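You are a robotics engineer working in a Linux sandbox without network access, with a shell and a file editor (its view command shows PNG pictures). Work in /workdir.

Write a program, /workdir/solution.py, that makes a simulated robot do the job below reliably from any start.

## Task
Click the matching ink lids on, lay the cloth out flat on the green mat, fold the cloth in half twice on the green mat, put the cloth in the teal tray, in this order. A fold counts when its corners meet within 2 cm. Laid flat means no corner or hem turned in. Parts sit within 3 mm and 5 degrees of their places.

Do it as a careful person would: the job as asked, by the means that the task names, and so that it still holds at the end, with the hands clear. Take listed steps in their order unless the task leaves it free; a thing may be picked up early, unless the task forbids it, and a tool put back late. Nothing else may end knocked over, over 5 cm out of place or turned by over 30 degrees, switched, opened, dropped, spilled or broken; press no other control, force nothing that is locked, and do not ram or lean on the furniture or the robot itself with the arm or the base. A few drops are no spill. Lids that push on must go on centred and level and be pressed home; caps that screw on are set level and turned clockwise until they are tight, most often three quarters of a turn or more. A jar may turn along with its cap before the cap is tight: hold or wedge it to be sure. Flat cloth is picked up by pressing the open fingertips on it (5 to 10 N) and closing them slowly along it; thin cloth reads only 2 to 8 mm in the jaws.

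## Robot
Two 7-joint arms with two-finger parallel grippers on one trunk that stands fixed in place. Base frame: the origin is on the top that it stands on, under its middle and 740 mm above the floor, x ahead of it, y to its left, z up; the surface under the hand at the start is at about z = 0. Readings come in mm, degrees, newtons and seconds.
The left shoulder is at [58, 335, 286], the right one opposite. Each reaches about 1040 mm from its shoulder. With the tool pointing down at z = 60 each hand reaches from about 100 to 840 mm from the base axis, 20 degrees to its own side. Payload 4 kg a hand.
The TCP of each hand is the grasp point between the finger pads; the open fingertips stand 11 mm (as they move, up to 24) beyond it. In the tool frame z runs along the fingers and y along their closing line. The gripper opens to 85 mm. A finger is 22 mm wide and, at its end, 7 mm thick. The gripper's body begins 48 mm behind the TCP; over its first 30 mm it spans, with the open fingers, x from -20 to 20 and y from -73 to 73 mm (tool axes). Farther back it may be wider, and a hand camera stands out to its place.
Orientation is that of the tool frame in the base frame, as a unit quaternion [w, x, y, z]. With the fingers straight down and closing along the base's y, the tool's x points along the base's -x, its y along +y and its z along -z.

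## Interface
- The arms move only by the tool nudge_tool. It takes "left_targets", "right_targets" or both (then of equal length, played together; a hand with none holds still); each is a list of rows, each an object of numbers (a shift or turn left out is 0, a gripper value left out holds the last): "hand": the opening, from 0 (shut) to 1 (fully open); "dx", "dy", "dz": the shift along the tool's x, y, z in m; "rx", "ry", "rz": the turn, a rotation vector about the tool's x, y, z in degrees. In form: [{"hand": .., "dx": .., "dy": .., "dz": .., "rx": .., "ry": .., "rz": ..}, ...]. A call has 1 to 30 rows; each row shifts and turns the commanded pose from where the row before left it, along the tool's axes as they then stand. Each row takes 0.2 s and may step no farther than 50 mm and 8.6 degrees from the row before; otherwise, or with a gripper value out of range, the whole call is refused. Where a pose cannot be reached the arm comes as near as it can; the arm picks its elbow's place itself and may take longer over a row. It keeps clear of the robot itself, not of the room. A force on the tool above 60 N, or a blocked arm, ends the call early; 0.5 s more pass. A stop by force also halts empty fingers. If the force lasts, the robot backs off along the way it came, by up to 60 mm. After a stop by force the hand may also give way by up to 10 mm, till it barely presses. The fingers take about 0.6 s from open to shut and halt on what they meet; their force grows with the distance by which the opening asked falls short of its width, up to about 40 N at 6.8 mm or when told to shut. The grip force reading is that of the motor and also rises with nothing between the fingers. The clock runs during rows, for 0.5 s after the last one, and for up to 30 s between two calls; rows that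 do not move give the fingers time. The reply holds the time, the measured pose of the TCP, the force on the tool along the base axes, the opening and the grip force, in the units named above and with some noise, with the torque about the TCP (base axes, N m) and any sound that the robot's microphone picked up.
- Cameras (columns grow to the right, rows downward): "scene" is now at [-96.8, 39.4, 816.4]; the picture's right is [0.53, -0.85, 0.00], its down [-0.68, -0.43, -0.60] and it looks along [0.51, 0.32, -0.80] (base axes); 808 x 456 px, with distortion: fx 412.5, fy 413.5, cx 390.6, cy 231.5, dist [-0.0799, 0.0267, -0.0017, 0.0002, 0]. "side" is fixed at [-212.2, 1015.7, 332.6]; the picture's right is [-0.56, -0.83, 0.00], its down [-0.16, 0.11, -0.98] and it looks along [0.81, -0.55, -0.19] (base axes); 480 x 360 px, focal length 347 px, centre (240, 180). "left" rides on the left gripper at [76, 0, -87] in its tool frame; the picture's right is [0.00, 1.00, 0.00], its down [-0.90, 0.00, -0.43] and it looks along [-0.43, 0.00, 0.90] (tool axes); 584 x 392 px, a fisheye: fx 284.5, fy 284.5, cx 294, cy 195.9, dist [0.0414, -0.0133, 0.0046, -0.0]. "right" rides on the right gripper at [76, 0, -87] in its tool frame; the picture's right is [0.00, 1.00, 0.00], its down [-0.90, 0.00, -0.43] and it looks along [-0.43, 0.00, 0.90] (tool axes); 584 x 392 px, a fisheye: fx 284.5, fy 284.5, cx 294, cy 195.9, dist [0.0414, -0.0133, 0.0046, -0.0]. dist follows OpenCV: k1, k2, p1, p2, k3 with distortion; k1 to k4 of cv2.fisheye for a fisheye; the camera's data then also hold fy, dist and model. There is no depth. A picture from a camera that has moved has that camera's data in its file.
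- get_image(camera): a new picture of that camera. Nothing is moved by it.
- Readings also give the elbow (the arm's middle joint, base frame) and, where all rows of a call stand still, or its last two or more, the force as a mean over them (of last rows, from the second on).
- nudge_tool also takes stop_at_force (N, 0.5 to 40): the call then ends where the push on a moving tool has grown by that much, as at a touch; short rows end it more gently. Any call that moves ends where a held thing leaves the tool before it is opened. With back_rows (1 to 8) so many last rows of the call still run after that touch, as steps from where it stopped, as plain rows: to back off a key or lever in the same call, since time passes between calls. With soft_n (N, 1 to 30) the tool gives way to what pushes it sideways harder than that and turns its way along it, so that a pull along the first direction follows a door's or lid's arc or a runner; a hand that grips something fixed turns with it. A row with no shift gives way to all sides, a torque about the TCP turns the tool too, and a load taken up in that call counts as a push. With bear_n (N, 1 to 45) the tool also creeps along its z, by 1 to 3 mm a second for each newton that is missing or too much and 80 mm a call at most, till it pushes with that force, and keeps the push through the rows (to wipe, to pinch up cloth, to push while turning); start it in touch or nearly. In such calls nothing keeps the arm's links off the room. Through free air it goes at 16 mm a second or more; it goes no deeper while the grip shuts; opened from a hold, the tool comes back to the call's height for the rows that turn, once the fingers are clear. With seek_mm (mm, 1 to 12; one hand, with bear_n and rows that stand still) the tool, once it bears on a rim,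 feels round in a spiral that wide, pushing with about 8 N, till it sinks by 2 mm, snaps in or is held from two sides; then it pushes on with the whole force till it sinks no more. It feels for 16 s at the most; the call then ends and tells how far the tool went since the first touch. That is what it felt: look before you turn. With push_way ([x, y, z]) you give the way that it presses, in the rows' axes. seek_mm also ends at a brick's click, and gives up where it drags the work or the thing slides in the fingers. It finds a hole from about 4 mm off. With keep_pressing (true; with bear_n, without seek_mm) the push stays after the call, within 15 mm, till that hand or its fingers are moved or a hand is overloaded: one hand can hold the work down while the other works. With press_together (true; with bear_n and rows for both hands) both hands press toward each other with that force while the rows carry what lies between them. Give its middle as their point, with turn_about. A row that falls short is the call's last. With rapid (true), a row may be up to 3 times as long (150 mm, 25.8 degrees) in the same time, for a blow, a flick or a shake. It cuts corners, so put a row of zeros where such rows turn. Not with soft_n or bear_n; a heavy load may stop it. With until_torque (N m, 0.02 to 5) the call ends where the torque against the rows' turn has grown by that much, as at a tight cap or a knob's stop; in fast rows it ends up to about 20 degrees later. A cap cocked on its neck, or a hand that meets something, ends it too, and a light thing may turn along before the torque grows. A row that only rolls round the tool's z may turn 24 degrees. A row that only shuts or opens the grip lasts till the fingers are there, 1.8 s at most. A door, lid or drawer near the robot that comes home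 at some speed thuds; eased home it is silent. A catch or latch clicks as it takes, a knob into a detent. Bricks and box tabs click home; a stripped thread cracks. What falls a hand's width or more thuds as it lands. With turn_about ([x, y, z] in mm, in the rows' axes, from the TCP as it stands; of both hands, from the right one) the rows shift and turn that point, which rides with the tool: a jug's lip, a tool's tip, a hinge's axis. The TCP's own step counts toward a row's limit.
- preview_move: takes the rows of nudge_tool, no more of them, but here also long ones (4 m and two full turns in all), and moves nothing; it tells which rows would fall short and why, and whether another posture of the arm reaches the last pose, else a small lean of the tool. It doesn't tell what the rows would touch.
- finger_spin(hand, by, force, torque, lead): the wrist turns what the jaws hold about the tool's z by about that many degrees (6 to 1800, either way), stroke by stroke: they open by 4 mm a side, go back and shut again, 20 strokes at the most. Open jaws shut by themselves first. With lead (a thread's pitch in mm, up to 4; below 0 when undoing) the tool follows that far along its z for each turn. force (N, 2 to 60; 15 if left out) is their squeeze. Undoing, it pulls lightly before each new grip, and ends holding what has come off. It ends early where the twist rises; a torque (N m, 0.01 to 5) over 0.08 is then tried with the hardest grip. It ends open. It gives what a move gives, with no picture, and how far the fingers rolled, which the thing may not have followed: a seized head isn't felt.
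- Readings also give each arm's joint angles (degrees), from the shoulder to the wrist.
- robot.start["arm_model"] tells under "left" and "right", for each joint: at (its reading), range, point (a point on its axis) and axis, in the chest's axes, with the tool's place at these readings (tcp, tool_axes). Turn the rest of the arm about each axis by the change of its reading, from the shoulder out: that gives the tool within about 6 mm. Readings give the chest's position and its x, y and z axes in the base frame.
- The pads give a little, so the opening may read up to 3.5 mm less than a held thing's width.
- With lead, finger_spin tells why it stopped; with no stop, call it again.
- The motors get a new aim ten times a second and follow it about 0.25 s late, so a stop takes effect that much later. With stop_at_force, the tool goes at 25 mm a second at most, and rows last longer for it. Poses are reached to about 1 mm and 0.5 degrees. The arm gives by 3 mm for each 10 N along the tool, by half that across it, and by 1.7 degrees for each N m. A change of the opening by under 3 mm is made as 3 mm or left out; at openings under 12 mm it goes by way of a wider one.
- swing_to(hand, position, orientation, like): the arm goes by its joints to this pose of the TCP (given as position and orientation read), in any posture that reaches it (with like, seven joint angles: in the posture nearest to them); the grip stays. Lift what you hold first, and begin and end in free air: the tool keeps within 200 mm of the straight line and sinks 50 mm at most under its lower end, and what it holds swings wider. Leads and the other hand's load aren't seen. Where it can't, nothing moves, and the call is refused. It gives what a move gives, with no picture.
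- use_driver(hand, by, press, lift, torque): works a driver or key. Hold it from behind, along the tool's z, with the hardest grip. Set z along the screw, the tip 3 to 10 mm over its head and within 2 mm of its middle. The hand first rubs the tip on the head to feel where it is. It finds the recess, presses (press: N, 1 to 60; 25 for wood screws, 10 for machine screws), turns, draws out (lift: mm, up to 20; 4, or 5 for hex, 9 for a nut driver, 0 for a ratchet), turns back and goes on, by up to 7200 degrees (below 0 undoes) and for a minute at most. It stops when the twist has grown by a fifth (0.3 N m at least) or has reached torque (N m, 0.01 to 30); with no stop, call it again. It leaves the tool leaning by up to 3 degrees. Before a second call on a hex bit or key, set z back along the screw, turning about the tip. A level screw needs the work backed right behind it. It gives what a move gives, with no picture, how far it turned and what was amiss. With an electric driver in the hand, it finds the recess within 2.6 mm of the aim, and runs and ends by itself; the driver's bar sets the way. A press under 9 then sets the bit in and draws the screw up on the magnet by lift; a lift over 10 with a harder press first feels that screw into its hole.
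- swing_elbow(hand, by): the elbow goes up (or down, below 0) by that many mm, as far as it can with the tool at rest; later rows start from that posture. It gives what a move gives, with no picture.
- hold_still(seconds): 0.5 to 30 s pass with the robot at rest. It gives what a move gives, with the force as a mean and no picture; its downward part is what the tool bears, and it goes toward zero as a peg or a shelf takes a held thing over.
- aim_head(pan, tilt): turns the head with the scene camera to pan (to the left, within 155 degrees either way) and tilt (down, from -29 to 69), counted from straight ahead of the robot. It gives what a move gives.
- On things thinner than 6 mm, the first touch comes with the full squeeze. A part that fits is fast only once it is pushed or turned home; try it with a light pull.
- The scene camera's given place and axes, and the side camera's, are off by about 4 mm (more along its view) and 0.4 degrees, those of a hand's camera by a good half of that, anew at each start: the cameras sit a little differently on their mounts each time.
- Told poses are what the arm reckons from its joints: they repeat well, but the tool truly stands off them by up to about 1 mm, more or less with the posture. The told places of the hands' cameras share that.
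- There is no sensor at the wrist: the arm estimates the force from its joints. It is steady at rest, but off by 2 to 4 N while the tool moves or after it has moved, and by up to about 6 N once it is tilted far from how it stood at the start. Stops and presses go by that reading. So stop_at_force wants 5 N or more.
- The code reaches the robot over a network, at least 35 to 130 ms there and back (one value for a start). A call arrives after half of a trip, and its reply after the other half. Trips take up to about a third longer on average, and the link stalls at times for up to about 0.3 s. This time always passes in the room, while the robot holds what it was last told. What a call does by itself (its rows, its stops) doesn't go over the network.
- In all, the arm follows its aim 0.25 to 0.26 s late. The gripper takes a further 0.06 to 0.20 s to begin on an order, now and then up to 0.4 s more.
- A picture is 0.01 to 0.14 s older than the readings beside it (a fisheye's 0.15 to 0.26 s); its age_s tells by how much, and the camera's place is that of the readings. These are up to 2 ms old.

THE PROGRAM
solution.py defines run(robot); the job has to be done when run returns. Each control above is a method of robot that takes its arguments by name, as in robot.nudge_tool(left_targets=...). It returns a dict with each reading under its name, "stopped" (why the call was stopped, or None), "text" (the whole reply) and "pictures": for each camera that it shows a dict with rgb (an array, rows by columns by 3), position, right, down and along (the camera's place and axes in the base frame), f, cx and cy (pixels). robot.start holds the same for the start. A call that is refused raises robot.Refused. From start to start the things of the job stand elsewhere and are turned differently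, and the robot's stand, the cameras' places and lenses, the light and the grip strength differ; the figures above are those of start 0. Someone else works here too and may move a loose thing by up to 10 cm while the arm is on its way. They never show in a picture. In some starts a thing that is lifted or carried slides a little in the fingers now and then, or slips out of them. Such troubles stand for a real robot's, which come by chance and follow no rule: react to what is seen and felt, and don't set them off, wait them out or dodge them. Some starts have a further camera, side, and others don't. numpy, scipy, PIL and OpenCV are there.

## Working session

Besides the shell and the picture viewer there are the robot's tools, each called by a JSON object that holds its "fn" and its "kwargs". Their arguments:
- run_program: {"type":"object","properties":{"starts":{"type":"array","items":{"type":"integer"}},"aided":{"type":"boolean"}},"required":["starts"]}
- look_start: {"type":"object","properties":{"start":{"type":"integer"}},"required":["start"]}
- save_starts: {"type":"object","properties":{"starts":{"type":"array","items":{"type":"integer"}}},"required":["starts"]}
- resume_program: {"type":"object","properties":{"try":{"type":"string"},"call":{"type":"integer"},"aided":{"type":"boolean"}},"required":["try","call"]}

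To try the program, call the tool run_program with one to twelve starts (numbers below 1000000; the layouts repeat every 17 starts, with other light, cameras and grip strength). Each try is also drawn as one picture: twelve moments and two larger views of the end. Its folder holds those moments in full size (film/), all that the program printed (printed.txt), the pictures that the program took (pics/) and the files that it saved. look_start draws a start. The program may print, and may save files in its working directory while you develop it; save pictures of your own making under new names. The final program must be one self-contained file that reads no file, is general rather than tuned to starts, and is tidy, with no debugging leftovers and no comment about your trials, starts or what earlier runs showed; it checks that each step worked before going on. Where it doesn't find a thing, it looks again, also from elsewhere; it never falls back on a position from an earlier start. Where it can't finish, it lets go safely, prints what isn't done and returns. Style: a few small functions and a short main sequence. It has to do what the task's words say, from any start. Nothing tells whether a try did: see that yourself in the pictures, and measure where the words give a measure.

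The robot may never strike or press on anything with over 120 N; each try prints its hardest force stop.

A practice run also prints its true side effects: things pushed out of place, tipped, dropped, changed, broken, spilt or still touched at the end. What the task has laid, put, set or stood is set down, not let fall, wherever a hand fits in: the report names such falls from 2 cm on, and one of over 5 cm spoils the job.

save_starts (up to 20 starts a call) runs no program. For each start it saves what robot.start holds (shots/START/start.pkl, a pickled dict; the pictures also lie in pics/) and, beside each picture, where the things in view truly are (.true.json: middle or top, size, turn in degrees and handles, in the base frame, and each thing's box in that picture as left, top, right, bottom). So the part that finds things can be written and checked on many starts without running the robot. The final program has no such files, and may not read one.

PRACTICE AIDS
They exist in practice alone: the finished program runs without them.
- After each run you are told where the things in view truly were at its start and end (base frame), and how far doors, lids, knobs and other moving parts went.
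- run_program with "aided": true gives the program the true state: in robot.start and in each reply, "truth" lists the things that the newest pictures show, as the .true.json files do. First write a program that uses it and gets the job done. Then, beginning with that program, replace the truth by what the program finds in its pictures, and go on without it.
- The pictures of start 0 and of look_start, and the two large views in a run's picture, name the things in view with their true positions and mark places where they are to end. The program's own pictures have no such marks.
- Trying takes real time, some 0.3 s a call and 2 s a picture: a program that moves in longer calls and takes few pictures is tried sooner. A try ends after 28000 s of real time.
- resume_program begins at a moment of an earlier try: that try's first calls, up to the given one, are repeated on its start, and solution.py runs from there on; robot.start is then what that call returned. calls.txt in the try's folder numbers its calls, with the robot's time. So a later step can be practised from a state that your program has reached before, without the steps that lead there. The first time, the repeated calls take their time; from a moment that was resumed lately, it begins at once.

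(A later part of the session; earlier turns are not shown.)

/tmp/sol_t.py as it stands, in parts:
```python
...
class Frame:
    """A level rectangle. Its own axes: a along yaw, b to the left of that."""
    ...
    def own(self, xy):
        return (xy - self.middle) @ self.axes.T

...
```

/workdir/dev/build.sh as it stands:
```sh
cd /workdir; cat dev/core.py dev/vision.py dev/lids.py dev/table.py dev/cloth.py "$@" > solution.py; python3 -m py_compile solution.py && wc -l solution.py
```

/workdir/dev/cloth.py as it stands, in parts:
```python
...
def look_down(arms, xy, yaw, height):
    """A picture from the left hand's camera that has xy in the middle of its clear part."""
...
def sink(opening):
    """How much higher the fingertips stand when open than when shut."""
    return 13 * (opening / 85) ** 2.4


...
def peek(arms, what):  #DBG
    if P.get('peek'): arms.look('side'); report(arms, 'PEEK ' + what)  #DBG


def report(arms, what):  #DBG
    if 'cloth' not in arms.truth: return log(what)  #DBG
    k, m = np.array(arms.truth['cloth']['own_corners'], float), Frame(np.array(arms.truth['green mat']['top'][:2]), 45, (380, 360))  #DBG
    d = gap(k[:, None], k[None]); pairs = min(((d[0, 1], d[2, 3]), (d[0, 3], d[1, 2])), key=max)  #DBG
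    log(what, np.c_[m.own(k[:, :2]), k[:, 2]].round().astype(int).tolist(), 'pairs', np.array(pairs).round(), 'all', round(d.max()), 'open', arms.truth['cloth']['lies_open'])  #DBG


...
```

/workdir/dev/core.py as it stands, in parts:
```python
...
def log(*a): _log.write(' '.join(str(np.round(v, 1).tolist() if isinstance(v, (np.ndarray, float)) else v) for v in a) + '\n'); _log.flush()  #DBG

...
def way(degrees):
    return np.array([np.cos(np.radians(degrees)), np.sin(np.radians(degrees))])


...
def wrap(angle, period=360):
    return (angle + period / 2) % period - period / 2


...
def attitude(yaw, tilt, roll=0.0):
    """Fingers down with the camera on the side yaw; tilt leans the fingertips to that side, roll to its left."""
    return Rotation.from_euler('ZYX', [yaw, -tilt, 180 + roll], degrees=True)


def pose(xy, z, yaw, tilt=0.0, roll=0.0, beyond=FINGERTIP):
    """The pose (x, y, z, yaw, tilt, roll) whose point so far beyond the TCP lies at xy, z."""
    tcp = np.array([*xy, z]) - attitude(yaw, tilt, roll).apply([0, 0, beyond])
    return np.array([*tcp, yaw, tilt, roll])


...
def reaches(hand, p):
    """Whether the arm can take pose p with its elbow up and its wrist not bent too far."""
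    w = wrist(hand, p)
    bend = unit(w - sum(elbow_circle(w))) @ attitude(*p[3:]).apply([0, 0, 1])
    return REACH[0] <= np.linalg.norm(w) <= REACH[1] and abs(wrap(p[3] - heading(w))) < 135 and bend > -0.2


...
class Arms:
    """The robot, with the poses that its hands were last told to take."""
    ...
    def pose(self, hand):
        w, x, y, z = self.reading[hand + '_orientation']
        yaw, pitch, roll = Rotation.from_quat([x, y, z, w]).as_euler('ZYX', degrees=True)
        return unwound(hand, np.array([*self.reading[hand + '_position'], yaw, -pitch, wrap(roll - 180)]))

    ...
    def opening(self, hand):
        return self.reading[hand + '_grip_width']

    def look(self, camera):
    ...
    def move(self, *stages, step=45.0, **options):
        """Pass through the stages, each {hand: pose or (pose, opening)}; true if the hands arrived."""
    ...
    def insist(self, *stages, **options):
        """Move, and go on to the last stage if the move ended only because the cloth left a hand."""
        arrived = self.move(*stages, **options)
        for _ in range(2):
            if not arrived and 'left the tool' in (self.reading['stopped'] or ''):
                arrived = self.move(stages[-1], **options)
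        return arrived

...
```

```bash
cd /workdir; cat dev/vision.py dev/lids.py; cat dev/z7.py; ls runs | tail -30
```

```text
# ---------------------------------------------------------------- seeing

HUES = {'red': (-28, 28, 0.28), 'green': (-143, -100, 0.12), 'blue': (115, 185, 0.12),
        'mat': (-178, -143, 0.2), 'wood': (-100, -32, 0.17)}   # from, to, least saturation


def project(picture, points):
    """The pixels at which a picture shows these points; NaN for those behind the camera."""
    rays = np.asarray(points, float) - picture['position']
    x, y, z = (rays @ np.asarray(picture[axis]) for axis in ('right', 'down', 'along'))
    k = list(picture.get('dist', [0] * 5))
    z = np.where(z > 1, z, np.nan)
    if picture.get('model') == 'fisheye':
        r = np.hypot(x, y) + 1e-9
        t = np.arctan2(r, z)
        scale = t * np.polyval([*k[3::-1], 1], t * t) / r
        u, v = x * scale, y * scale
    else:
        x, y = x / z, y / z
        r2 = np.where(x * x + y * y < 3, x * x + y * y, np.nan)
        scale = np.polyval([k[4], k[1], k[0], 1], r2)
        u = x * scale + 2 * k[2] * x * y + k[3] * (r2 + 2 * x * x)
        v = y * scale + 2 * k[3] * x * y + k[2] * (r2 + 2 * y * y)
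    return picture['cx'] + picture['f'] * u, picture['cy'] + picture.get('fy', picture['f']) * v


class View:
    """A picture redrawn as a map of the level plane at height z, round a centre."""

    def __init__(self, picture, centre, half, z, grain=1.0):
        self.eye, self.z, self.grain = np.asarray(picture['position'], float), z, grain
        self.origin = np.asarray(centre[:2], float) - half
        ticks = np.arange(0, 2 * half, grain)
        self.xy = self.origin + np.dstack(np.meshgrid(ticks, ticks))
        u, v = project(picture, np.dstack([self.xy, np.full(self.xy.shape[:2], z)]))
        u, v = (np.nan_to_num(c, nan=-9).astype(np.float32) for c in (u, v))
        rgb = cv2.GaussianBlur(picture['rgb'].astype(np.float32), (0, 0), 0.6)
        self.rgb = cv2.remap(rgb, u, v, cv2.INTER_LINEAR)
        self.seen = (u > 1) & (v > 1) & (u < rgb.shape[1] - 2) & (v < rgb.shape[0] - 2)
        if picture.get('model') == 'fisheye':
            du, dv = (u - picture['cx']) / picture['f'], (v - picture['cy']) / picture['f']
            self.seen &= (np.hypot(du, dv) < 1.03) & ((dv < 0.11) | ((abs(du) < 0.28) & (dv < 0.5)))
        r, self.light, b = np.moveaxis(np.log(self.rgb + 4), 2, 0)
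        self.redness, self.blueness = r - self.light, b - self.light

    def coloured(self, name):
        low, high, least = HUES[name]
        hue = np.degrees(np.arctan2(self.blueness, self.redness))
        return (self.seen & ((hue - low) % 360 < high - low) & (self.rgb.max(2) > 25)
                & (np.hypot(self.redness, self.blueness) > least))

    def disc(self, diameter):
        return cv2.getStructuringElement(cv2.MORPH_ELLIPSE, (int(diameter / self.grain) | 1,) * 2)

    def tidied(self, mask, bridge, least):
        """The mask without gaps under bridge mm and without parts thinner than least mm."""
        mask = cv2.morphologyEx(mask.astype(np.uint8), cv2.MORPH_CLOSE, self.disc(bridge))
        return cv2.morphologyEx(mask, cv2.MORPH_OPEN, self.disc(least)) > 0

    def blobs(self, mask, smallest, largest):
        """The connected parts of a mask whose area in square mm is in the range, large ones first."""
        labels, count = ndimage.label(mask)
        areas = np.bincount(labels.ravel(), minlength=count + 1) * self.grain ** 2
        return [labels == i for i in np.argsort(-areas) if i and smallest <= areas[i] <= largest]

    def at(self, mask, xy):
        """The values of a map at these places."""
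        col, line = np.moveaxis((np.asarray(xy) - self.origin) / self.grain, -1, 0)
        return ndimage.map_coordinates(mask.astype(np.float32), [np.atleast_1d(line), np.atleast_1d(col)], order=1)

    def drawn(self, xy, z):
        """Where the map shows a point that is at height z."""
        return self.eye[:2] + (xy - self.eye[:2]) * (self.eye[2] - self.z) / (self.eye[2] - z)

    def inside(self, points):
        """How far each place of the map lies within the hull of the points, in mm."""
        hull = cv2.convexHull(np.float32(points))[:, 0]
        sides = np.roll(hull, -1, 0) - hull
        inward = sides[:, ::-1] * [-1, 1] / (np.linalg.norm(sides, axis=1, keepdims=True) + 1e-9)
        return (self.xy @ inward.T - (hull * inward).sum(1)).min(2)


def rectangle(centre, yaw, length, width):
    return np.array([centre + a * length / 2 * way(yaw) + b * width / 2 * way(yaw + 90)
                     for a, b in ((1, 1), (-1, 1), (-1, -1), (1, -1))])


# ---------------------------------------------------------------- the ink lids

COLOURS = ('red', 'green', 'blue')
LID = ((39, 0), (39, 16))                    # outlines as squares: side and height, mm
PAD = ((39, 10), (39, 17), (29, 25.5))
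LID_ON_PAD = ((39, 10), (39, 33))
BLOCK = (190, 56)
PAD_PITCH = 65
PAD_RISE = 17                                # a seated lid is this much higher than a lying one


class Ink:
    """The places of the pads and of the loose lids, by colour."""

    def __init__(self, pads, lids):
        self.pads, self.lids = pads, lids
        first, last = max(combinations(pads.values(), 2), key=lambda ends: gap(*ends))
        self.middle, self.yaw = (first + last) / 2, heading(last - first)

    def from_block(self, points):
        """How far points lie outside the block, in mm; below 0 on it."""
        over = np.abs((points - self.middle) @ np.array([way(self.yaw), way(self.yaw + 90)]).T) - (95, 28)
        return over.max(-1)

    def room(self, points, colour):
        """How near the points come to the block or to a lid of another colour."""
        others = [gap(points, xy).min() - 24 for c, xy in self.lids.items() if c != colour]
        return min([self.from_block(points).min(), *others])


def colour_spots(view, colour):
    """The middle of each patch of an ink colour, and how clearly it shows the dark rim of a pad."""
    lines = cv2.morphologyEx(np.log(view.rgb.max(2) + 4), cv2.MORPH_BLACKHAT, view.disc(11))
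    patches = view.blobs(view.tidied(view.tidied(view.coloured(colour), 1, 3), 7, 13), 450, 4200)
    inner = lambda middle: gap(view.xy, middle) < 17
    middles = [view.xy[patch].mean(0) for patch in patches]
    return [(middle, np.percentile(lines[inner(middle)], 92)) for middle in middles]


def row_misfit(spots):
    """How far three spots are from being the row of pads, in mm."""
    first, middle, last = min(((a, b, c) for i in range(3) for a, b, c in [np.roll(spots, i, 0)]),
                              key=lambda r: gap((r[0] + r[2]) / 2, r[1]))
    return gap((first + last) / 2, middle) + abs(gap(first, last) - 2 * PAD_PITCH) / 2


def ink_things(picture, z=17):
    """The pads and lids that a picture shows, or None if it doesn't show the row of pads."""
    view = View(picture, (450, 350), 400, z, 1.5)
    spots = [colour_spots(view, colour) for colour in COLOURS]
    cost = lambda three: row_misfit([s[0] for s in three]) - 10 * min(sum(s[1] for s in three), 1)
    pads = min(product(*spots), key=cost, default=None)
    if pads is None or row_misfit([s[0] for s in pads]) > 14:
        return None
    lids = {colour: min((s for s in found if s is not pad), key=lambda s: gap(s[0], pad[0]))[0]
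            for colour, found, pad in zip(COLOURS, spots, pads) if len(found) > 1}
    return Ink({colour: pad[0] for colour, pad in zip(COLOURS, pads)}, lids)


def fit_square(picture, colour, near, shape):
    """Place and yaw of the thing of this colour and shape that a close picture shows near a place."""
    view = View(picture, near, 60, shape[-1][1], 1.0)
    patches = view.blobs(view.tidied(view.coloured(colour), 7, 9), 500, 4200)
    if not patches:
        return None
    patch = view.inside(view.xy[min(patches, key=lambda p: gap(view.xy[p].mean(0), near))]) > -0.5
    other = np.any([view.coloured(name) for name in HUES if name != colour], 0)
    votes = patch * 1.0 - (other & ~patch) - 0.15 * ~patch

    def cover(p):
        corners = [view.drawn(rectangle(p[:2], p[2], side, side), z) for side, z in shape]
        return np.clip(view.inside(np.vstack(corners)) / 1.5 + 0.5, 0, 1)

    loss = lambda p: -(cover(p) * votes).sum()
    start = min((np.r_[view.xy[patch].mean(0), yaw] for yaw in range(0, 90, 10)), key=loss)
    best = optimize.minimize(loss, start, method='Nelder-Mead', options={
        'initial_simplex': start + np.vstack([np.zeros(3), np.diag([3, 3, 6])]), 'xatol': 0.1, 'fatol': 0.2}).x
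    covered = cover(best) > 0.5
    fit_square.q = ((covered & patch).sum() / covered.sum(), (covered & patch).sum() / patch.sum(), view.seen[covered].mean())  #DBG
    log('   fit', colour, best, np.round(fit_square.q, 2).tolist())  #DBG
    whole = view.seen[covered].mean() > 0.97 and (covered & patch).sum() > 0.5 * covered.sum()
    return (best[:2], best[2]) if whole else None


def find_ink(arms, colour=None):
    """Look for the pads, and for the lid of a colour, from one place after another."""
    found = None
    for xy, z, yaw in (((450, 420), 260, 20), ((470, 300), 280, -10), ((400, 480), 230, 50)):
        arms.go(L, raised(arms.aim[L], 130), pose(xy, z, yaw))
        for camera in ('scene', L):
            ink = ink_things(arms.look(camera))
            log('   ink', ink and (np.round(list(ink.pads.values())).tolist(), {c: np.round(v).tolist() for c, v in ink.lids.items()}))  #DBG
            if ink and colour in (None, *ink.lids):
                return ink
            found = ink or found
    if not found:
        raise Trouble('the ink pads cannot be found')
    return found


def raised(p, z):
    return np.array([*p[:2], max(p[2], z), *p[3:]])


def lid_pose(xy, rise, yaw, tilt):
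    """The pose of a hand that holds a lid whose foot is at the height rise."""
    return pose(xy, rise + 10 + 11 * abs(np.sin(np.radians(tilt))), yaw, tilt, beyond=15)


def lid_grasp(ink, colour, xy, yaws):
    """The yaw at the lid, the yaw at its pad and the tilt for both: in reach, with room for the fingers."""
    options = []
    for yaw, pad_yaw in product(yaws, (ink.yaw, ink.yaw + 180)):
        fingers = np.vstack([rectangle(xy + side * way(yaw + 90), yaw, 22, 9) for side in (-31, 31)])
        tilt = next((t for t in range(0, -36, -1) if reaches(L, lid_pose(xy, 0, yaw, t))
                     and reaches(L, lid_pose(ink.pads[colour], PAD_RISE, pad_yaw, t))), None)
        if tilt is not None:
            tight = max(0, 5 - ink.room(fingers, colour))
            options.append((3 * tight - tilt + 0.05 * (abs(wrap(yaw - 20)) + abs(wrap(pad_yaw - 20))), yaw, pad_yaw, tilt))
    if not options:
        raise Trouble(f'the {colour} lid lies out of reach')
    return min(options)[1:]


def close_look(arms, colour, shape, xy, yaw, tilt):
    """Hover short of a place and fit the square thing there, from a second spot if need be."""
    for back, aside in ((42, 0), (30, 20), (55, -20)):
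        if not arms.go(L, lid_pose(xy - back * way(yaw) + aside * way(yaw + 90), 45, yaw, tilt)):
            raise Trouble(f'the hand was stopped near the {colour} lid or pad')
        found = fit_square(arms.look(L), colour, xy, shape)
        if found:
            return found
    raise Trouble(f'the {colour} lid or pad is no longer where it was')


def pick_lid(arms, ink, colour):
    """Take the lid by two sides; returns the yaw and tilt with which it goes on its pad."""
    xy = ink.lids.get(colour, ink.pads[colour])
    rise = 20 if ink.from_block(xy) < -5 else 0
    shape = [(side, z + rise) for side, z in LID]
    yaw, _, tilt = lid_grasp(ink, colour, xy, [heading(xy - SHOULDER[L][:2])])
    arms.go(L, (lid_pose(xy, 90, yaw, tilt), 52))
    for _ in range(4):
        seen, turn = close_look(arms, colour, shape, xy, yaw, tilt)
        better, pad_yaw, tilt = lid_grasp(ink, colour, seen, turn + 90 * np.arange(4))
        steady = gap(seen, xy) < 8 and abs(wrap(better - yaw)) < 8
        xy, yaw = seen, better
        if steady:
            break
    arms.go(L, lid_pose(xy, rise + 24, yaw, tilt))
    if not arms.go(L, lid_pose(xy, rise, yaw, tilt), step=5, stop_at_force=9):
        arms.go(L, arms.aim[L] + [0, 0, 2, 0, 0, 0])
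    arms.go(L, (arms.aim[L], 0))
    if not holds_lid(arms):
        raise Trouble(f'the {colour} lid was missed')
    return pad_yaw, tilt


def holds_lid(arms):
    return 35 < arms.opening(L) < 43


def carry_lid(arms, xy, yaw, tilt):
    """Carry the lid low, just clear of the other things."""
    above = lid_pose(xy, 45, yaw, tilt)
    arms.go(L, raised(arms.aim[L], above[2]), above, step=30)
    if not holds_lid(arms):
        raise Trouble('a lid slipped from the fingers')


def press_lid(arms, xy, yaw, tilt):
    """Lower the lid onto its pad, feel for the fit and press; true if it clicked home."""
    arms.go(L, lid_pose(xy, 38, yaw, tilt), lid_pose(xy, PAD_RISE + 13, yaw, tilt), step=15)
    arms.heard = ''
    arms.go(L, lid_pose(xy, PAD_RISE - 3, yaw, tilt), step=2, stop_at_force=6)
    downward = attitude(yaw, tilt).inv().apply([0, 0, -1]).tolist()
    entered = lambda: arms.pose(L)[2] < lid_pose(xy, PAD_RISE + 5, yaw, tilt)[2]
    plain, seek = {}, {'seek_mm': 6}
    for manner in (plain, seek, plain) if entered() or 'snap' in arms.heard else (seek, plain):
        arms.nudge({L: [{}] * 8}, bear_n=20, push_way=downward, **manner)
        arms.ease(L)
        if 'snap' in arms.heard:
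            return True
    return False


def set_lid_aside(arms, ink, colour, yaw, tilt):
    """Put the lid down on a free spot beside the block, where it settles level."""
    spots = [ink.middle + a * way(ink.yaw) + b * way(ink.yaw + 90) for a in (0, -50, 50) for b in (-75, 75)]
    spot = max(spots, key=lambda xy: (reaches(L, lid_pose(xy, 0, yaw, tilt)), wrap(heading(xy - ink.middle) - 45) > 0,
                                      ink.room(xy[None], colour)))
    carry_lid(arms, spot, yaw, tilt)
    arms.go(L, lid_pose(spot, 0, yaw, tilt), step=5, stop_at_force=6)


def put_lid_on(arms, colour):
    ink = find_ink(arms, colour)
    yaw, tilt = pick_lid(arms, ink, colour)
    pad = ink.pads[colour]
    try:
        for _ in range(2):
            carry_lid(arms, pad - 42 * way(yaw), yaw, tilt)
            pad, turn = close_look(arms, colour, PAD, pad, yaw, tilt)
            yaw += wrap(turn - yaw, 90)
            if holds_lid(arms) and press_lid(arms, pad, yaw, tilt):
                return
        raise Trouble(f'the {colour} lid did not click')
    except Trouble:
        if holds_lid(arms):
            set_lid_aside(arms, ink, colour, yaw, tilt)
        raise


def let_go_of_lid(arms):
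    arms.go(L, (arms.aim[L], 54))
    arms.go(L, raised(arms.aim[L], 100))


def put_lids_on(arms):
    for colour in COLOURS:
        for tries_left in range(5, -1, -1):
            try:
                put_lid_on(arms, colour)
                break
            except Trouble as trouble:
                log('TROUBLE', trouble)  #DBG
                if not tries_left:
                    raise
            finally:
                let_go_of_lid(arms)
    return find_ink(arms)


P = dict(peek=True, bite=36, free=188, lay=135)
def held(xy, z, bar, splay, lean, opening=0):
    """Fingertips at xy, their lowest corner at z; the tool tilted along the bar, then leant about it."""
    turn = Rotation.from_rotvec(np.r_[way(bar), 0] * -lean, degrees=True) * attitude(bar, splay)
    low = np.abs(turn.as_matrix()[2, :2]) @ (11, opening / 2 + 6)
    turned, pitch, roll = turn.as_euler('ZYX', degrees=True)
    return pose(xy, z + low - sink(opening), turned, -pitch, wrap(roll - 180)), opening

def to_tray(arms, mat, tray, corner, yaw):
    inward = way(yaw + 45)
    pin = corner + P['bite'] * inward
    def at(z, w, step=7):
        return {L: held(pin - w / 2 * inward, z, yaw + 135, 0, min(np.degrees(step / (w + 7)), 16), w if w > 12 else 0)}
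    arms.move(at(110, 48), at(40, 48), at(3.5, 48), step=25); arms.look(L)
    arms.insist(at(3.5, 38), at(3.5, 28)); arms.look(L); peek(arms, 'closing')
    arms.insist(at(4, 20), at(5, 14), at(6, 0), at(6, 0)); arms.look(L); log('GRIP', arms.opening(L)); peek(arms, 'held')
    free, xy = P['free'], pin
    arms.insist({L: held(xy + 10 * inward, 60, yaw + 135, 0, 10)}, {L: held(xy + 90 * inward, free + 40, yaw + 135, 0, 0)}, step=20); peek(arms, 'up'); arms.look(L)
    out, end = way(tray.yaw + P['lay']), tray.at(-78, 68)
    on = lambda back, z, opening=0: {L: leaning(L, end - back * out, z, tray.yaw + 45, opening)}
    arms.insist({L: held(xy + 90 * inward, free + 45, yaw + 45, 0, 0)}, on(205, free + 45), step=25); peek(arms, 'over')
    arms.insist(on(205, free + 12), on(150, free - 22), step=12); peek(arms, 'touch')
    arms.insist(on(95, 105), on(45, 42), on(22, 12), step=12); peek(arms, 'down')
    arms.insist(on(22, 12, 24))
    arms.insist(on(8, 45, 24), on(0, 120, 24), step=12)
    look_down(arms, tray.middle, mat.yaw, 400)
    report(arms, 'STAGE TRAY'); arms.look('side')

def run(robot):
    arms = Arms(robot); arms.look('scene')
    mat = Frame(np.array(arms.truth['green mat']['top'][:2]), 45, (380, 360))
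    tray = Frame(np.array(arms.truth['cloth tray']['top'][:2]), 45, (204, 224))
    to_tray(arms, mat, tray, mat.at(-161.5, -40), 45.4)
057_start2
057_start3
057_start4
057_start5
057_start6
057_start7
057_start8
057_start9
058_start8
059_start8
060_start8
061_start8
062_start8
063_start8
064_start8
065_start8
066_start8
067_start8
068_start8
069_start8
070_start8
071_start8
072_start8
073_start8
074_start8
075_start8
076_start8
077_start8
078_start8
079_start8
```

View /workdir/start0/pics/000_scene.png

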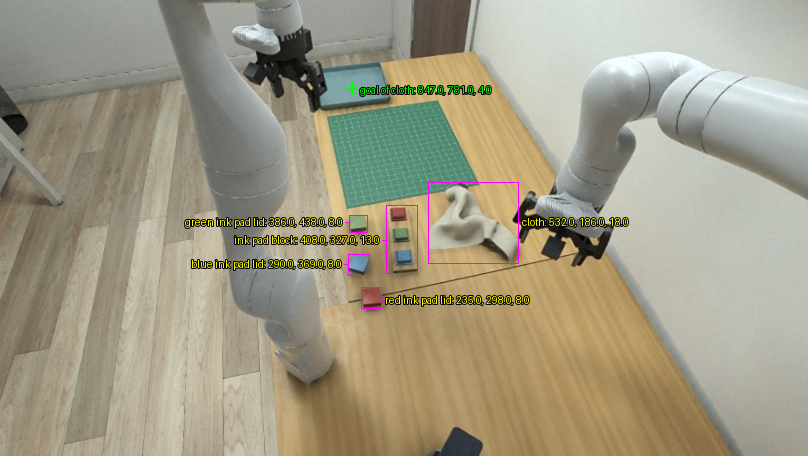

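```bash
cd /workdir; ls runs/075_start8 runs/075_start8/* | head -60; cat runs/075_start8/log.txt | cut -c1-260 | tail -45; python3 dev/seq.py 300 075
```

```text
runs/075_start8/calls.txt
runs/075_start8/film.png
runs/075_start8/log.txt
runs/075_start8/look001_scene.pkl
runs/075_start8/look003_side.pkl
runs/075_start8/look004_left.pkl
runs/075_start8/look009_left.pkl
runs/075_start8/look010_side.pkl
runs/075_start8/look012_left.pkl
runs/075_start8/look014_left.pkl
runs/075_start8/look015_side.pkl
runs/075_start8/look017_side.pkl
runs/075_start8/look018_left.pkl
runs/075_start8/look020_side.pkl
runs/075_start8/look022_side.pkl
runs/075_start8/look024_side.pkl
runs/075_start8/look029_left.pkl
runs/075_start8/look030_side.pkl
runs/075_start8/printed.txt
runs/075_start8/solution.py

runs/075_start8:
calls.txt
film
film.png
log.txt
look001_scene.pkl
look003_side.pkl
look004_left.pkl
look009_left.pkl
look010_side.pkl
look012_left.pkl
look014_left.pkl
look015_side.pkl
look017_side.pkl
look018_left.pkl
look020_side.pkl
look022_side.pkl
look024_side.pkl
look029_left.pkl
look030_side.pkl
pics
printed.txt
solution.py

runs/075_start8/film:
00_144s.png
01_152s.png
02_160s.png
03_160s.png
04_172s.png
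05_183s.png
06_192s.png
07_204s.png
08_218s.png
09_218s.png
10_233s.png
11_233s.png

runs/075_start8/pics:
[1] picture scene [[562.0, 599.0, 4.0], [567.0, 582.0, 3.0], [566.0, 594.0, 3.0], [559.0, 598.0, 3.0]] 0.1 123.0
[2] t=195.1 r n=13 p=[579.4, 365.6, 40.2, 35.2, 33.0, 18.0] F=[-1.8, -0.4, 3.3] w=2.7 gf=45.1 l n=13 p=[668.5, 471.0, 34.4, 44.9, -0.1, 15.2] F=[0.5, 1.0, 3.2] w=5.9 gf=8.8 
[3] picture side [[600.0, 561.0, 9.0], [597.0, 556.0, 3.0], [598.0, 561.0, 5.0], [595.0, 563.0, 7.0]] 0.2 39.0
PEEK down [[-11, 98, 9], [-17, 96, 3], [-13, 99, 5], [-13, 103, 7]] pairs [6.0, 5.0] all 8 open 0.2
[4] picture left [[600.0, 561.0, 9.0], [597.0, 556.0, 3.0], [598.0, 561.0, 5.0], [595.0, 563.0, 7.0]] 0.2 39.0
[5] t=196.5 r n=1 p=[579.7, 364.3, 38.0, 35.5, 32.8, 17.3] F=[1.8, -2.0, 0.6] w=24.2 gf=0.0 l n=1 p=[668.5, 470.7, 35.3, 44.8, -0.1, 14.7] F=[0.5, 1.5, 0.5] w=24.2 gf=0.1 
[6] t=198.9 r n=9 p=[589.6, 352.7, 152.4, 35.6, 32.8, 17.5] F=[1.8, -0.8, -0.9] w=24.2 gf=0.0 l n=9 p=[679.6, 460.6, 149.7, 44.8, -0.0, 14.7] F=[0.4, 1.3, 0.3] w=24.2 gf=0.1 
[7] ELBOW left [-17.2, -54.7, 99.3] [-25.3, -2.6, 106.0] [-16.3, -51.7, 99.3] [1.9, 62.1, 30.7, 37.3, -14.1, 92.2, -28.9] ft_torque: [0.1, 0.21, 0.27] right_grip_width: 23.8 right_finger_force: 0.0 right_joint angles: [49.0, 64.1, 1.6, 38.6, -16.9, 42.9, 0.8] 
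[8] t=203.8 l n=14 p=[541.0, 406.8, 231.6, 45.2, 9.7, -0.1] F=[0.6, 1.1, 1.1] w=85.0 gf=0.1 r n=14 p=[328.7, -199.9, 243.4, 20.0, 0.3, -0.2] F=[1.3, -1.6, 1.5] w=85.0 gf=0.0 
[9] picture left [[599.0, 561.0, 9.0], [597.0, 556.0, 3.0], [597.0, 561.0, 5.0], [594.0, 563.0, 7.0]] 0.3 17.0
   cloth [-84.6, 29.8] 27 True [[-161.5, -40.0], [-7.7, -38.9], [-10.9, 102.1], [-164.7, 96.8]]
STAGE PACKET [[-12, 98, 9], [-17, 96, 3], [-13, 100, 5], [-14, 103, 7]] pairs [6.0, 5.0] all 9 open 0.3
[10] picture side [[599.0, 561.0, 9.0], [597.0, 556.0, 3.0], [597.0, 561.0, 5.0], [594.0, 563.0, 7.0]] 0.3 17.0
NOTE [[-161.5, -40.0], [-7.7, -38.9], [-10.9, 102.1], [-164.7, 96.8]]
[11] t=206.8 l n=11 p=[643.8, 413.5, 33.9, 45.5, -0.3, 14.8] F=[-0.1, 2.0, 1.9] w=44.9 gf=0.1 
[12] picture left [[599.0, 561.0, 9.0], [597.0, 556.0, 3.0], [597.0, 561.0, 5.0], [594.0, 563.0, 7.0]] 0.3 17.0
[13] t=209.1 l n=5 p=[644.0, 414.0, 36.9, 45.5, -0.2, 14.9] F=[-0.9, 1.0, 4.5] w=2.7 gf=45.2 
[14] picture left [[600.0, 560.0, 9.0], [597.0, 555.0, 3.0], [598.0, 560.0, 5.0], [595.0, 561.0, 7.0]] 0.3 25.0
GRIP 2.7
[15] picture side [[600.0, 560.0, 9.0], [597.0, 555.0, 3.0], [598.0, 560.0, 5.0], [595.0, 561.0, 7.0]] 0.3 25.0
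PEEK held [[-12, 97, 9], [-18, 95, 3], [-13, 98, 5], [-15, 101, 7]] pairs [5.0, 5.0] all 8 open 0.3
[16] t=211.3 l n=8 p=[588.8, 466.7, 162.9, 45.4, -0.2, 0.2] F=[0.9, 1.7, -0.7] w=2.7 gf=44.4 
[17] picture side [[615.0, 538.0, 9.0], [651.0, 494.0, 4.0], [628.0, 525.0, 3.0], [611.0, 534.0, 5.0]] 0.1 147.0
PEEK up [[-17, 71, 9], [-23, 14, 4], [-17, 52, 3], [-23, 71, 5]] pairs [7.0, 39.0] all 57 open 0.1
[18] picture left [[617.0, 537.0, 9.0], [649.0, 497.0, 4.0], [628.0, 525.0, 3.0], [613.0, 533.0, 5.0]] 0.1 148.0
[19] t=218.0 l n=30 p=[910.0, 763.8, 171.3, 135.0, -0.2, -55.7] F=[0.1, 0.8, 0.1] w=2.3 gf=44.7 
[20] picture side [[890.0, 785.0, 16.0], [903.0, 817.0, 27.0], [897.0, 812.0, 17.0], [898.0, 791.0, 13.0]] 0.1 161.0
PEEK over [[352, 51, 16], [384, 64, 27], [376, 65, 17], [362, 49, 13]] pairs [10.0, 13.0] all 36 open 0.1
[21] t=220.0 l n=7 p=[903.6, 757.1, 120.9, 135.3, -0.1, -51.8] F=[0.2, 2.3, -0.4] w=2.3 gf=44.7 
[22] picture side [[885.0, 783.0, 5.0], [914.0, 837.0, 5.0], [884.0, 822.0, 10.0], [907.0, 793.0, 5.0]] 0.1 109.0
PEEK touch [[347, 53, 5], [406, 71, 5], [374, 81, 10], [370, 45, 5]] pairs [24.0, 34.0] all 61 open 0.1
[23] t=222.8 l n=11 p=[856.2, 708.7, 38.5, 135.0, -0.1, -38.3] F=[1.2, 1.9, 3.1] w=2.3 gf=44.8 
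[24] picture side [[874.0, 776.0, 5.0], [896.0, 841.0, 5.0], [869.0, 818.0, 5.0], [898.0, 790.0, 5.0]] 0.2 49.0
PEEK down [[334, 56, 5], [396, 86, 5], [361, 89, 5], [361, 49, 5]] pairs [28.0, 35.0] all 69 open 0.2
[25] t=224.1 l n=1 p=[854.7, 708.0, 42.0, 135.0, 0.1, -37.8] F=[-0.1, 0.5, 0.0] w=23.8 gf=0.0 
[26] t=227.1 l n=11 p=[832.6, 685.8, 149.1, 135.0, 0.1, -37.8] F=[0.0, 1.6, 0.5] w=23.8 gf=0.1 
[27] ELBOW left [18.4, -95.8, 90.2] [-19.5, -6.6, 129.2] [-2.7, -50.8, 122.0] [-11.4, 63.5, 24.8, 44.0, -7.2, 40.3, -114.9] torque: [0.33, 0.21, -0.17] right_grip_width: 85.0 right_finger_force: 0.1 right_joint angles: [39.0, 2.8, 13.8, 116.3, -0.5, 60.7, -4.9
[28] t=232.7 l n=13 p=[779.7, 632.3, 287.3, 44.9, 27.8, 0.0] F=[-1.0, -0.4, -0.8] w=85.0 gf=0.2 r n=13 p=[329.2, -199.7, 243.8, 20.0, 0.2, -0.3] F=[1.0, -1.5, 1.4] w=85.0 gf=0.1 
[29] picture left [[874.0, 777.0, 5.0], [896.0, 842.0, 5.0], [870.0, 819.0, 5.0], [897.0, 789.0, 5.0]] 0.2 48.0
STAGE TRAY [[335, 57, 5], [397, 87, 5], [362, 89, 5], [360, 49, 5]] pairs [26.0, 35.0] all 69 open 0.2
[30] picture side [[874.0, 777.0, 5.0], [896.0, 842.0, 5.0], [870.0, 819.0, 5.0], [897.0, 789.0, 5.0]] 0.2 48.0
PEEK down [[-11,98,9],[-17,96,3],[-13,99,5],[-13,103,7]] pairs [6.0,5.0] all 8 open 0.2
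STAGE PACKET [[-12,98,9],[-17,96,3],[-13,100,5],[-14,103,7]] pairs [6.0,5.0] all 9 open 0.3
NOTE [[-161.5,-40.0],[-7.7,-38.9],[-10.9,102.1],[-164.7,96.8]]
GRIP 2.7
PEEK held [[-12,97,9],[-18,95,3],[-13,98,5],[-15,101,7]] pairs [5.0,5.0] all 8 open 0.3
PEEK up [[-17,71,9],[-23,14,4],[-17,52,3],[-23,71,5]] pairs [7.0,39.0] all 57 open 0.1
PEEK over [[352,51,16],[384,64,27],[376,65,17],[362,49,13]] pairs [10.0,13.0] all 36 open 0.1
PEEK touch [[347,53,5],[406,71,5],[374,81,10],[370,45,5]] pairs [24.0,34.0] all 61 open 0.1
PEEK down [[334,56,5],[396,86,5],[361,89,5],[361,49,5]] pairs [28.0,35.0] all 69 open 0.2
STAGE TRAY [[335,57,5],[397,87,5],[362,89,5],[360,49,5]] pairs [26.0,35.0] all 69 open 0.2
```

View /tmp/a.png

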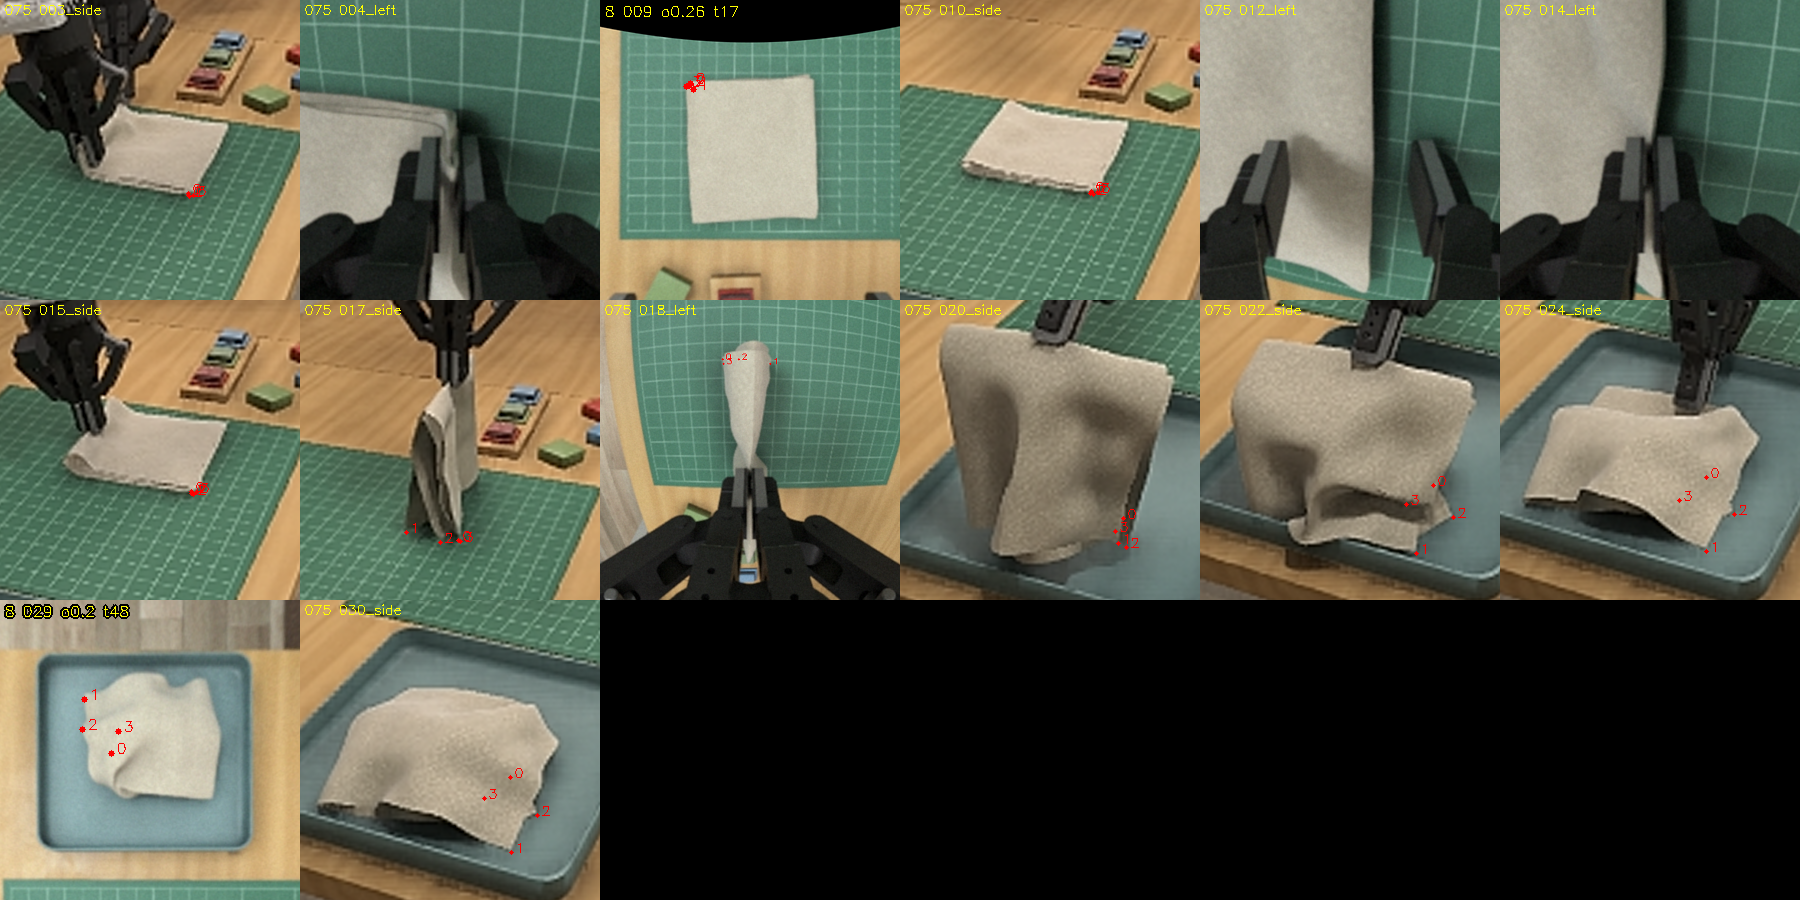

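```bash
cd /workdir; cat > dev/z9.py <<'EOF'


P = dict(peek=True, splay=52)
def held(xy, z, bar, splay, lean, opening=0):
    """Fingertips at xy, their lowest corner at z; the tool tilted along the bar, then leant about it."""
    turn = Rotation.from_rotvec(np.r_[way(bar), 0] * -lean, degrees=True) * attitude(bar, splay)
    low = np.abs(turn.as_matrix()[2, :2]) @ (11, opening / 2 + 6)
    turned, pitch, roll = turn.as_euler('ZYX', degrees=True)
    return pose(xy, z + low - sink(opening), turned, -pitch, wrap(roll - 180)), opening

def to_tray(arms, mat, tray, xy, yaw):
    s = P['splay']
    at = lambda z, opening: {L: held(xy, z, yaw, s, -15, opening)}
    arms.move(at(110, 44), at(40, 44), at(4, 44), step=25); arms.look(L); peek(arms, 'open')
    arms.insist(at(4, 36), at(4, 28), at(5, 20), at(5, 0), at(5, 0)); arms.look(L); log('GRIP', arms.opening(L)); peek(arms, 'held')
    lead = way(yaw - 90)
    arms.insist({L: held(xy + 15 * lead, 50, yaw, s, -10)}, {L: held(xy + 5 * lead, 120, yaw, s, 0)}, {L: held(xy, 180, yaw, s, 0)}, step=20); peek(arms, 'up'); arms.look(L)
    def on(b, z, opening=0):
        options = (held(tray.at(0, b), z, tray.yaw, s, n, opening) for n in range(0, 45))
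        return {L: next(o for o in options if reaches(L, o[0]))}
    arms.insist({L: held(mat.at(50, 100), 185, yaw, s, 0)}, on(135, 185), step=25); peek(arms, 'over')
    arms.insist(on(135, 150), on(85, 138), step=12); peek(arms, 'comb')
    arms.insist(on(45, 118), step=12); peek(arms, 'touch')
    arms.insist(on(-10, 72), on(-55, 30), on(-72, 12), step=12); peek(arms, 'down')
    arms.insist(on(-72, 12, 24))
    arms.insist(on(-78, 45, 24), on(-78, 120, 24), step=12)
    look_down(arms, tray.middle, mat.yaw, 400)
    report(arms, 'STAGE TRAY'); arms.look('side')

def run(robot):
    arms = Arms(robot); arms.look('scene')
    mat = Frame(np.array(arms.truth['green mat']['top'][:2]), 45, (380, 360))
    tray = Frame(np.array(arms.truth['cloth tray']['top'][:2]), 45, (204, 224))
    log('NOTE', mat.own(tray.middle), arms.truth['cloth tray'])
    to_tray(arms, mat, tray, mat.at(-84.6, -31.5), 45.4)
EOF
bash dev/build.sh dev/z9.py
```

```text
1093 solution.py
```

{"fn": "resume_program", "kwargs": {"try": "075_start8", "call": 96, "aided": true}}

```text
start 8: the program ran to its end; ended at 231 s after 23 calls; force stops 0; side effects: none; picture: runs/080_start8/film.png
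truly, at the start (base frame, mm): ink pad block middle [417.0, 302.0, 13.0], turned -133.0 degrees; red ink pad lid middle [298.0, 323.0, 8.0], turned 101.0 degrees; green ink pad lid middle [417.0, 412.0, 8.0], turned 107.0 degrees; blue ink pad lid middle [339.0, 392.0, 8.0], turned -154.0 degrees; cloth middle [592.0, 162.0, 18.0], its own corners [[632.0, 98.0, 1.0], [537.0, 74.0, 1.0], [471.0, 209.0, 1.0], [685.0, 295.0, 20.0]], 32% lying open; green mat top [677.0, 500.0, 2.0], turned -135.0 degrees; cloth tray top [893.0, 745.0, 4.0], turned -135.0 degrees
truly, at the end (base frame, mm): ink pad block middle [417.0, 302.0, 13.0], turned -133.0 degrees; red ink pad lid middle [298.0, 323.0, 8.0], turned 101.0 degrees; green ink pad lid middle [417.0, 412.0, 8.0], turned 107.0 degrees; blue ink pad lid middle [339.0, 392.0, 8.0], turned -154.0 degrees; cloth middle [905.0, 730.0, 8.0], its own corners [[902.0, 830.0, 10.0], [924.0, 822.0, 5.0], [906.0, 830.0, 5.0], [896.0, 831.0, 7.0]], 27% lying open; green mat top [677.0, 500.0, 2.0], turned -135.0 degrees; cloth tray top [893.0, 745.0, 4.0], turned -135.0 degrees; teal tray middle [893.0, 745.0, 13.0], turned -135.0 degrees
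```

```bash
cd /workdir; python3 dev/seq.py 300 080
```

```text
NOTE [326.0,20.5] {'name': 'cloth tray','top': [893.0,745.0,4.0],'size': [204.0,224.0],'yaw': -135.0}
PEEK open [[-12,98,9],[-17,96,3],[-13,100,5],[-14,103,7]] pairs [6.0,5.0] all 9 open 0.3
GRIP 2.7
PEEK held [[-13,96,9],[-18,95,3],[-13,97,5],[-16,100,7]] pairs [5.0,5.0] all 8 open 0.3
PEEK up [[-35,-33,46],[-42,-66,47],[-47,-51,41],[-40,-31,39]] pairs [8.0,17.0] all 36 open 0.1
PEEK over [[375,155,52],[371,122,53],[365,136,47],[372,157,45]] pairs [8.0,16.0] all 36 open 0.1
PEEK comb [[389,153,18],[359,120,17],[359,137,26],[384,155,11]] pairs [9.0,20.0] all 45 open 0.1
PEEK touch [[388,148,22],[395,77,5],[360,136,27],[384,151,17]] pairs [7.0,73.0] all 75 open 0.2
PEEK down [[392,74,10],[402,53,5],[395,71,5],[389,79,7]] pairs [7.0,20.0] all 29 open 0.3
STAGE TRAY [[392,74,10],[402,53,5],[395,71,5],[389,79,7]] pairs [7.0,20.0] all 29 open 0.3
```

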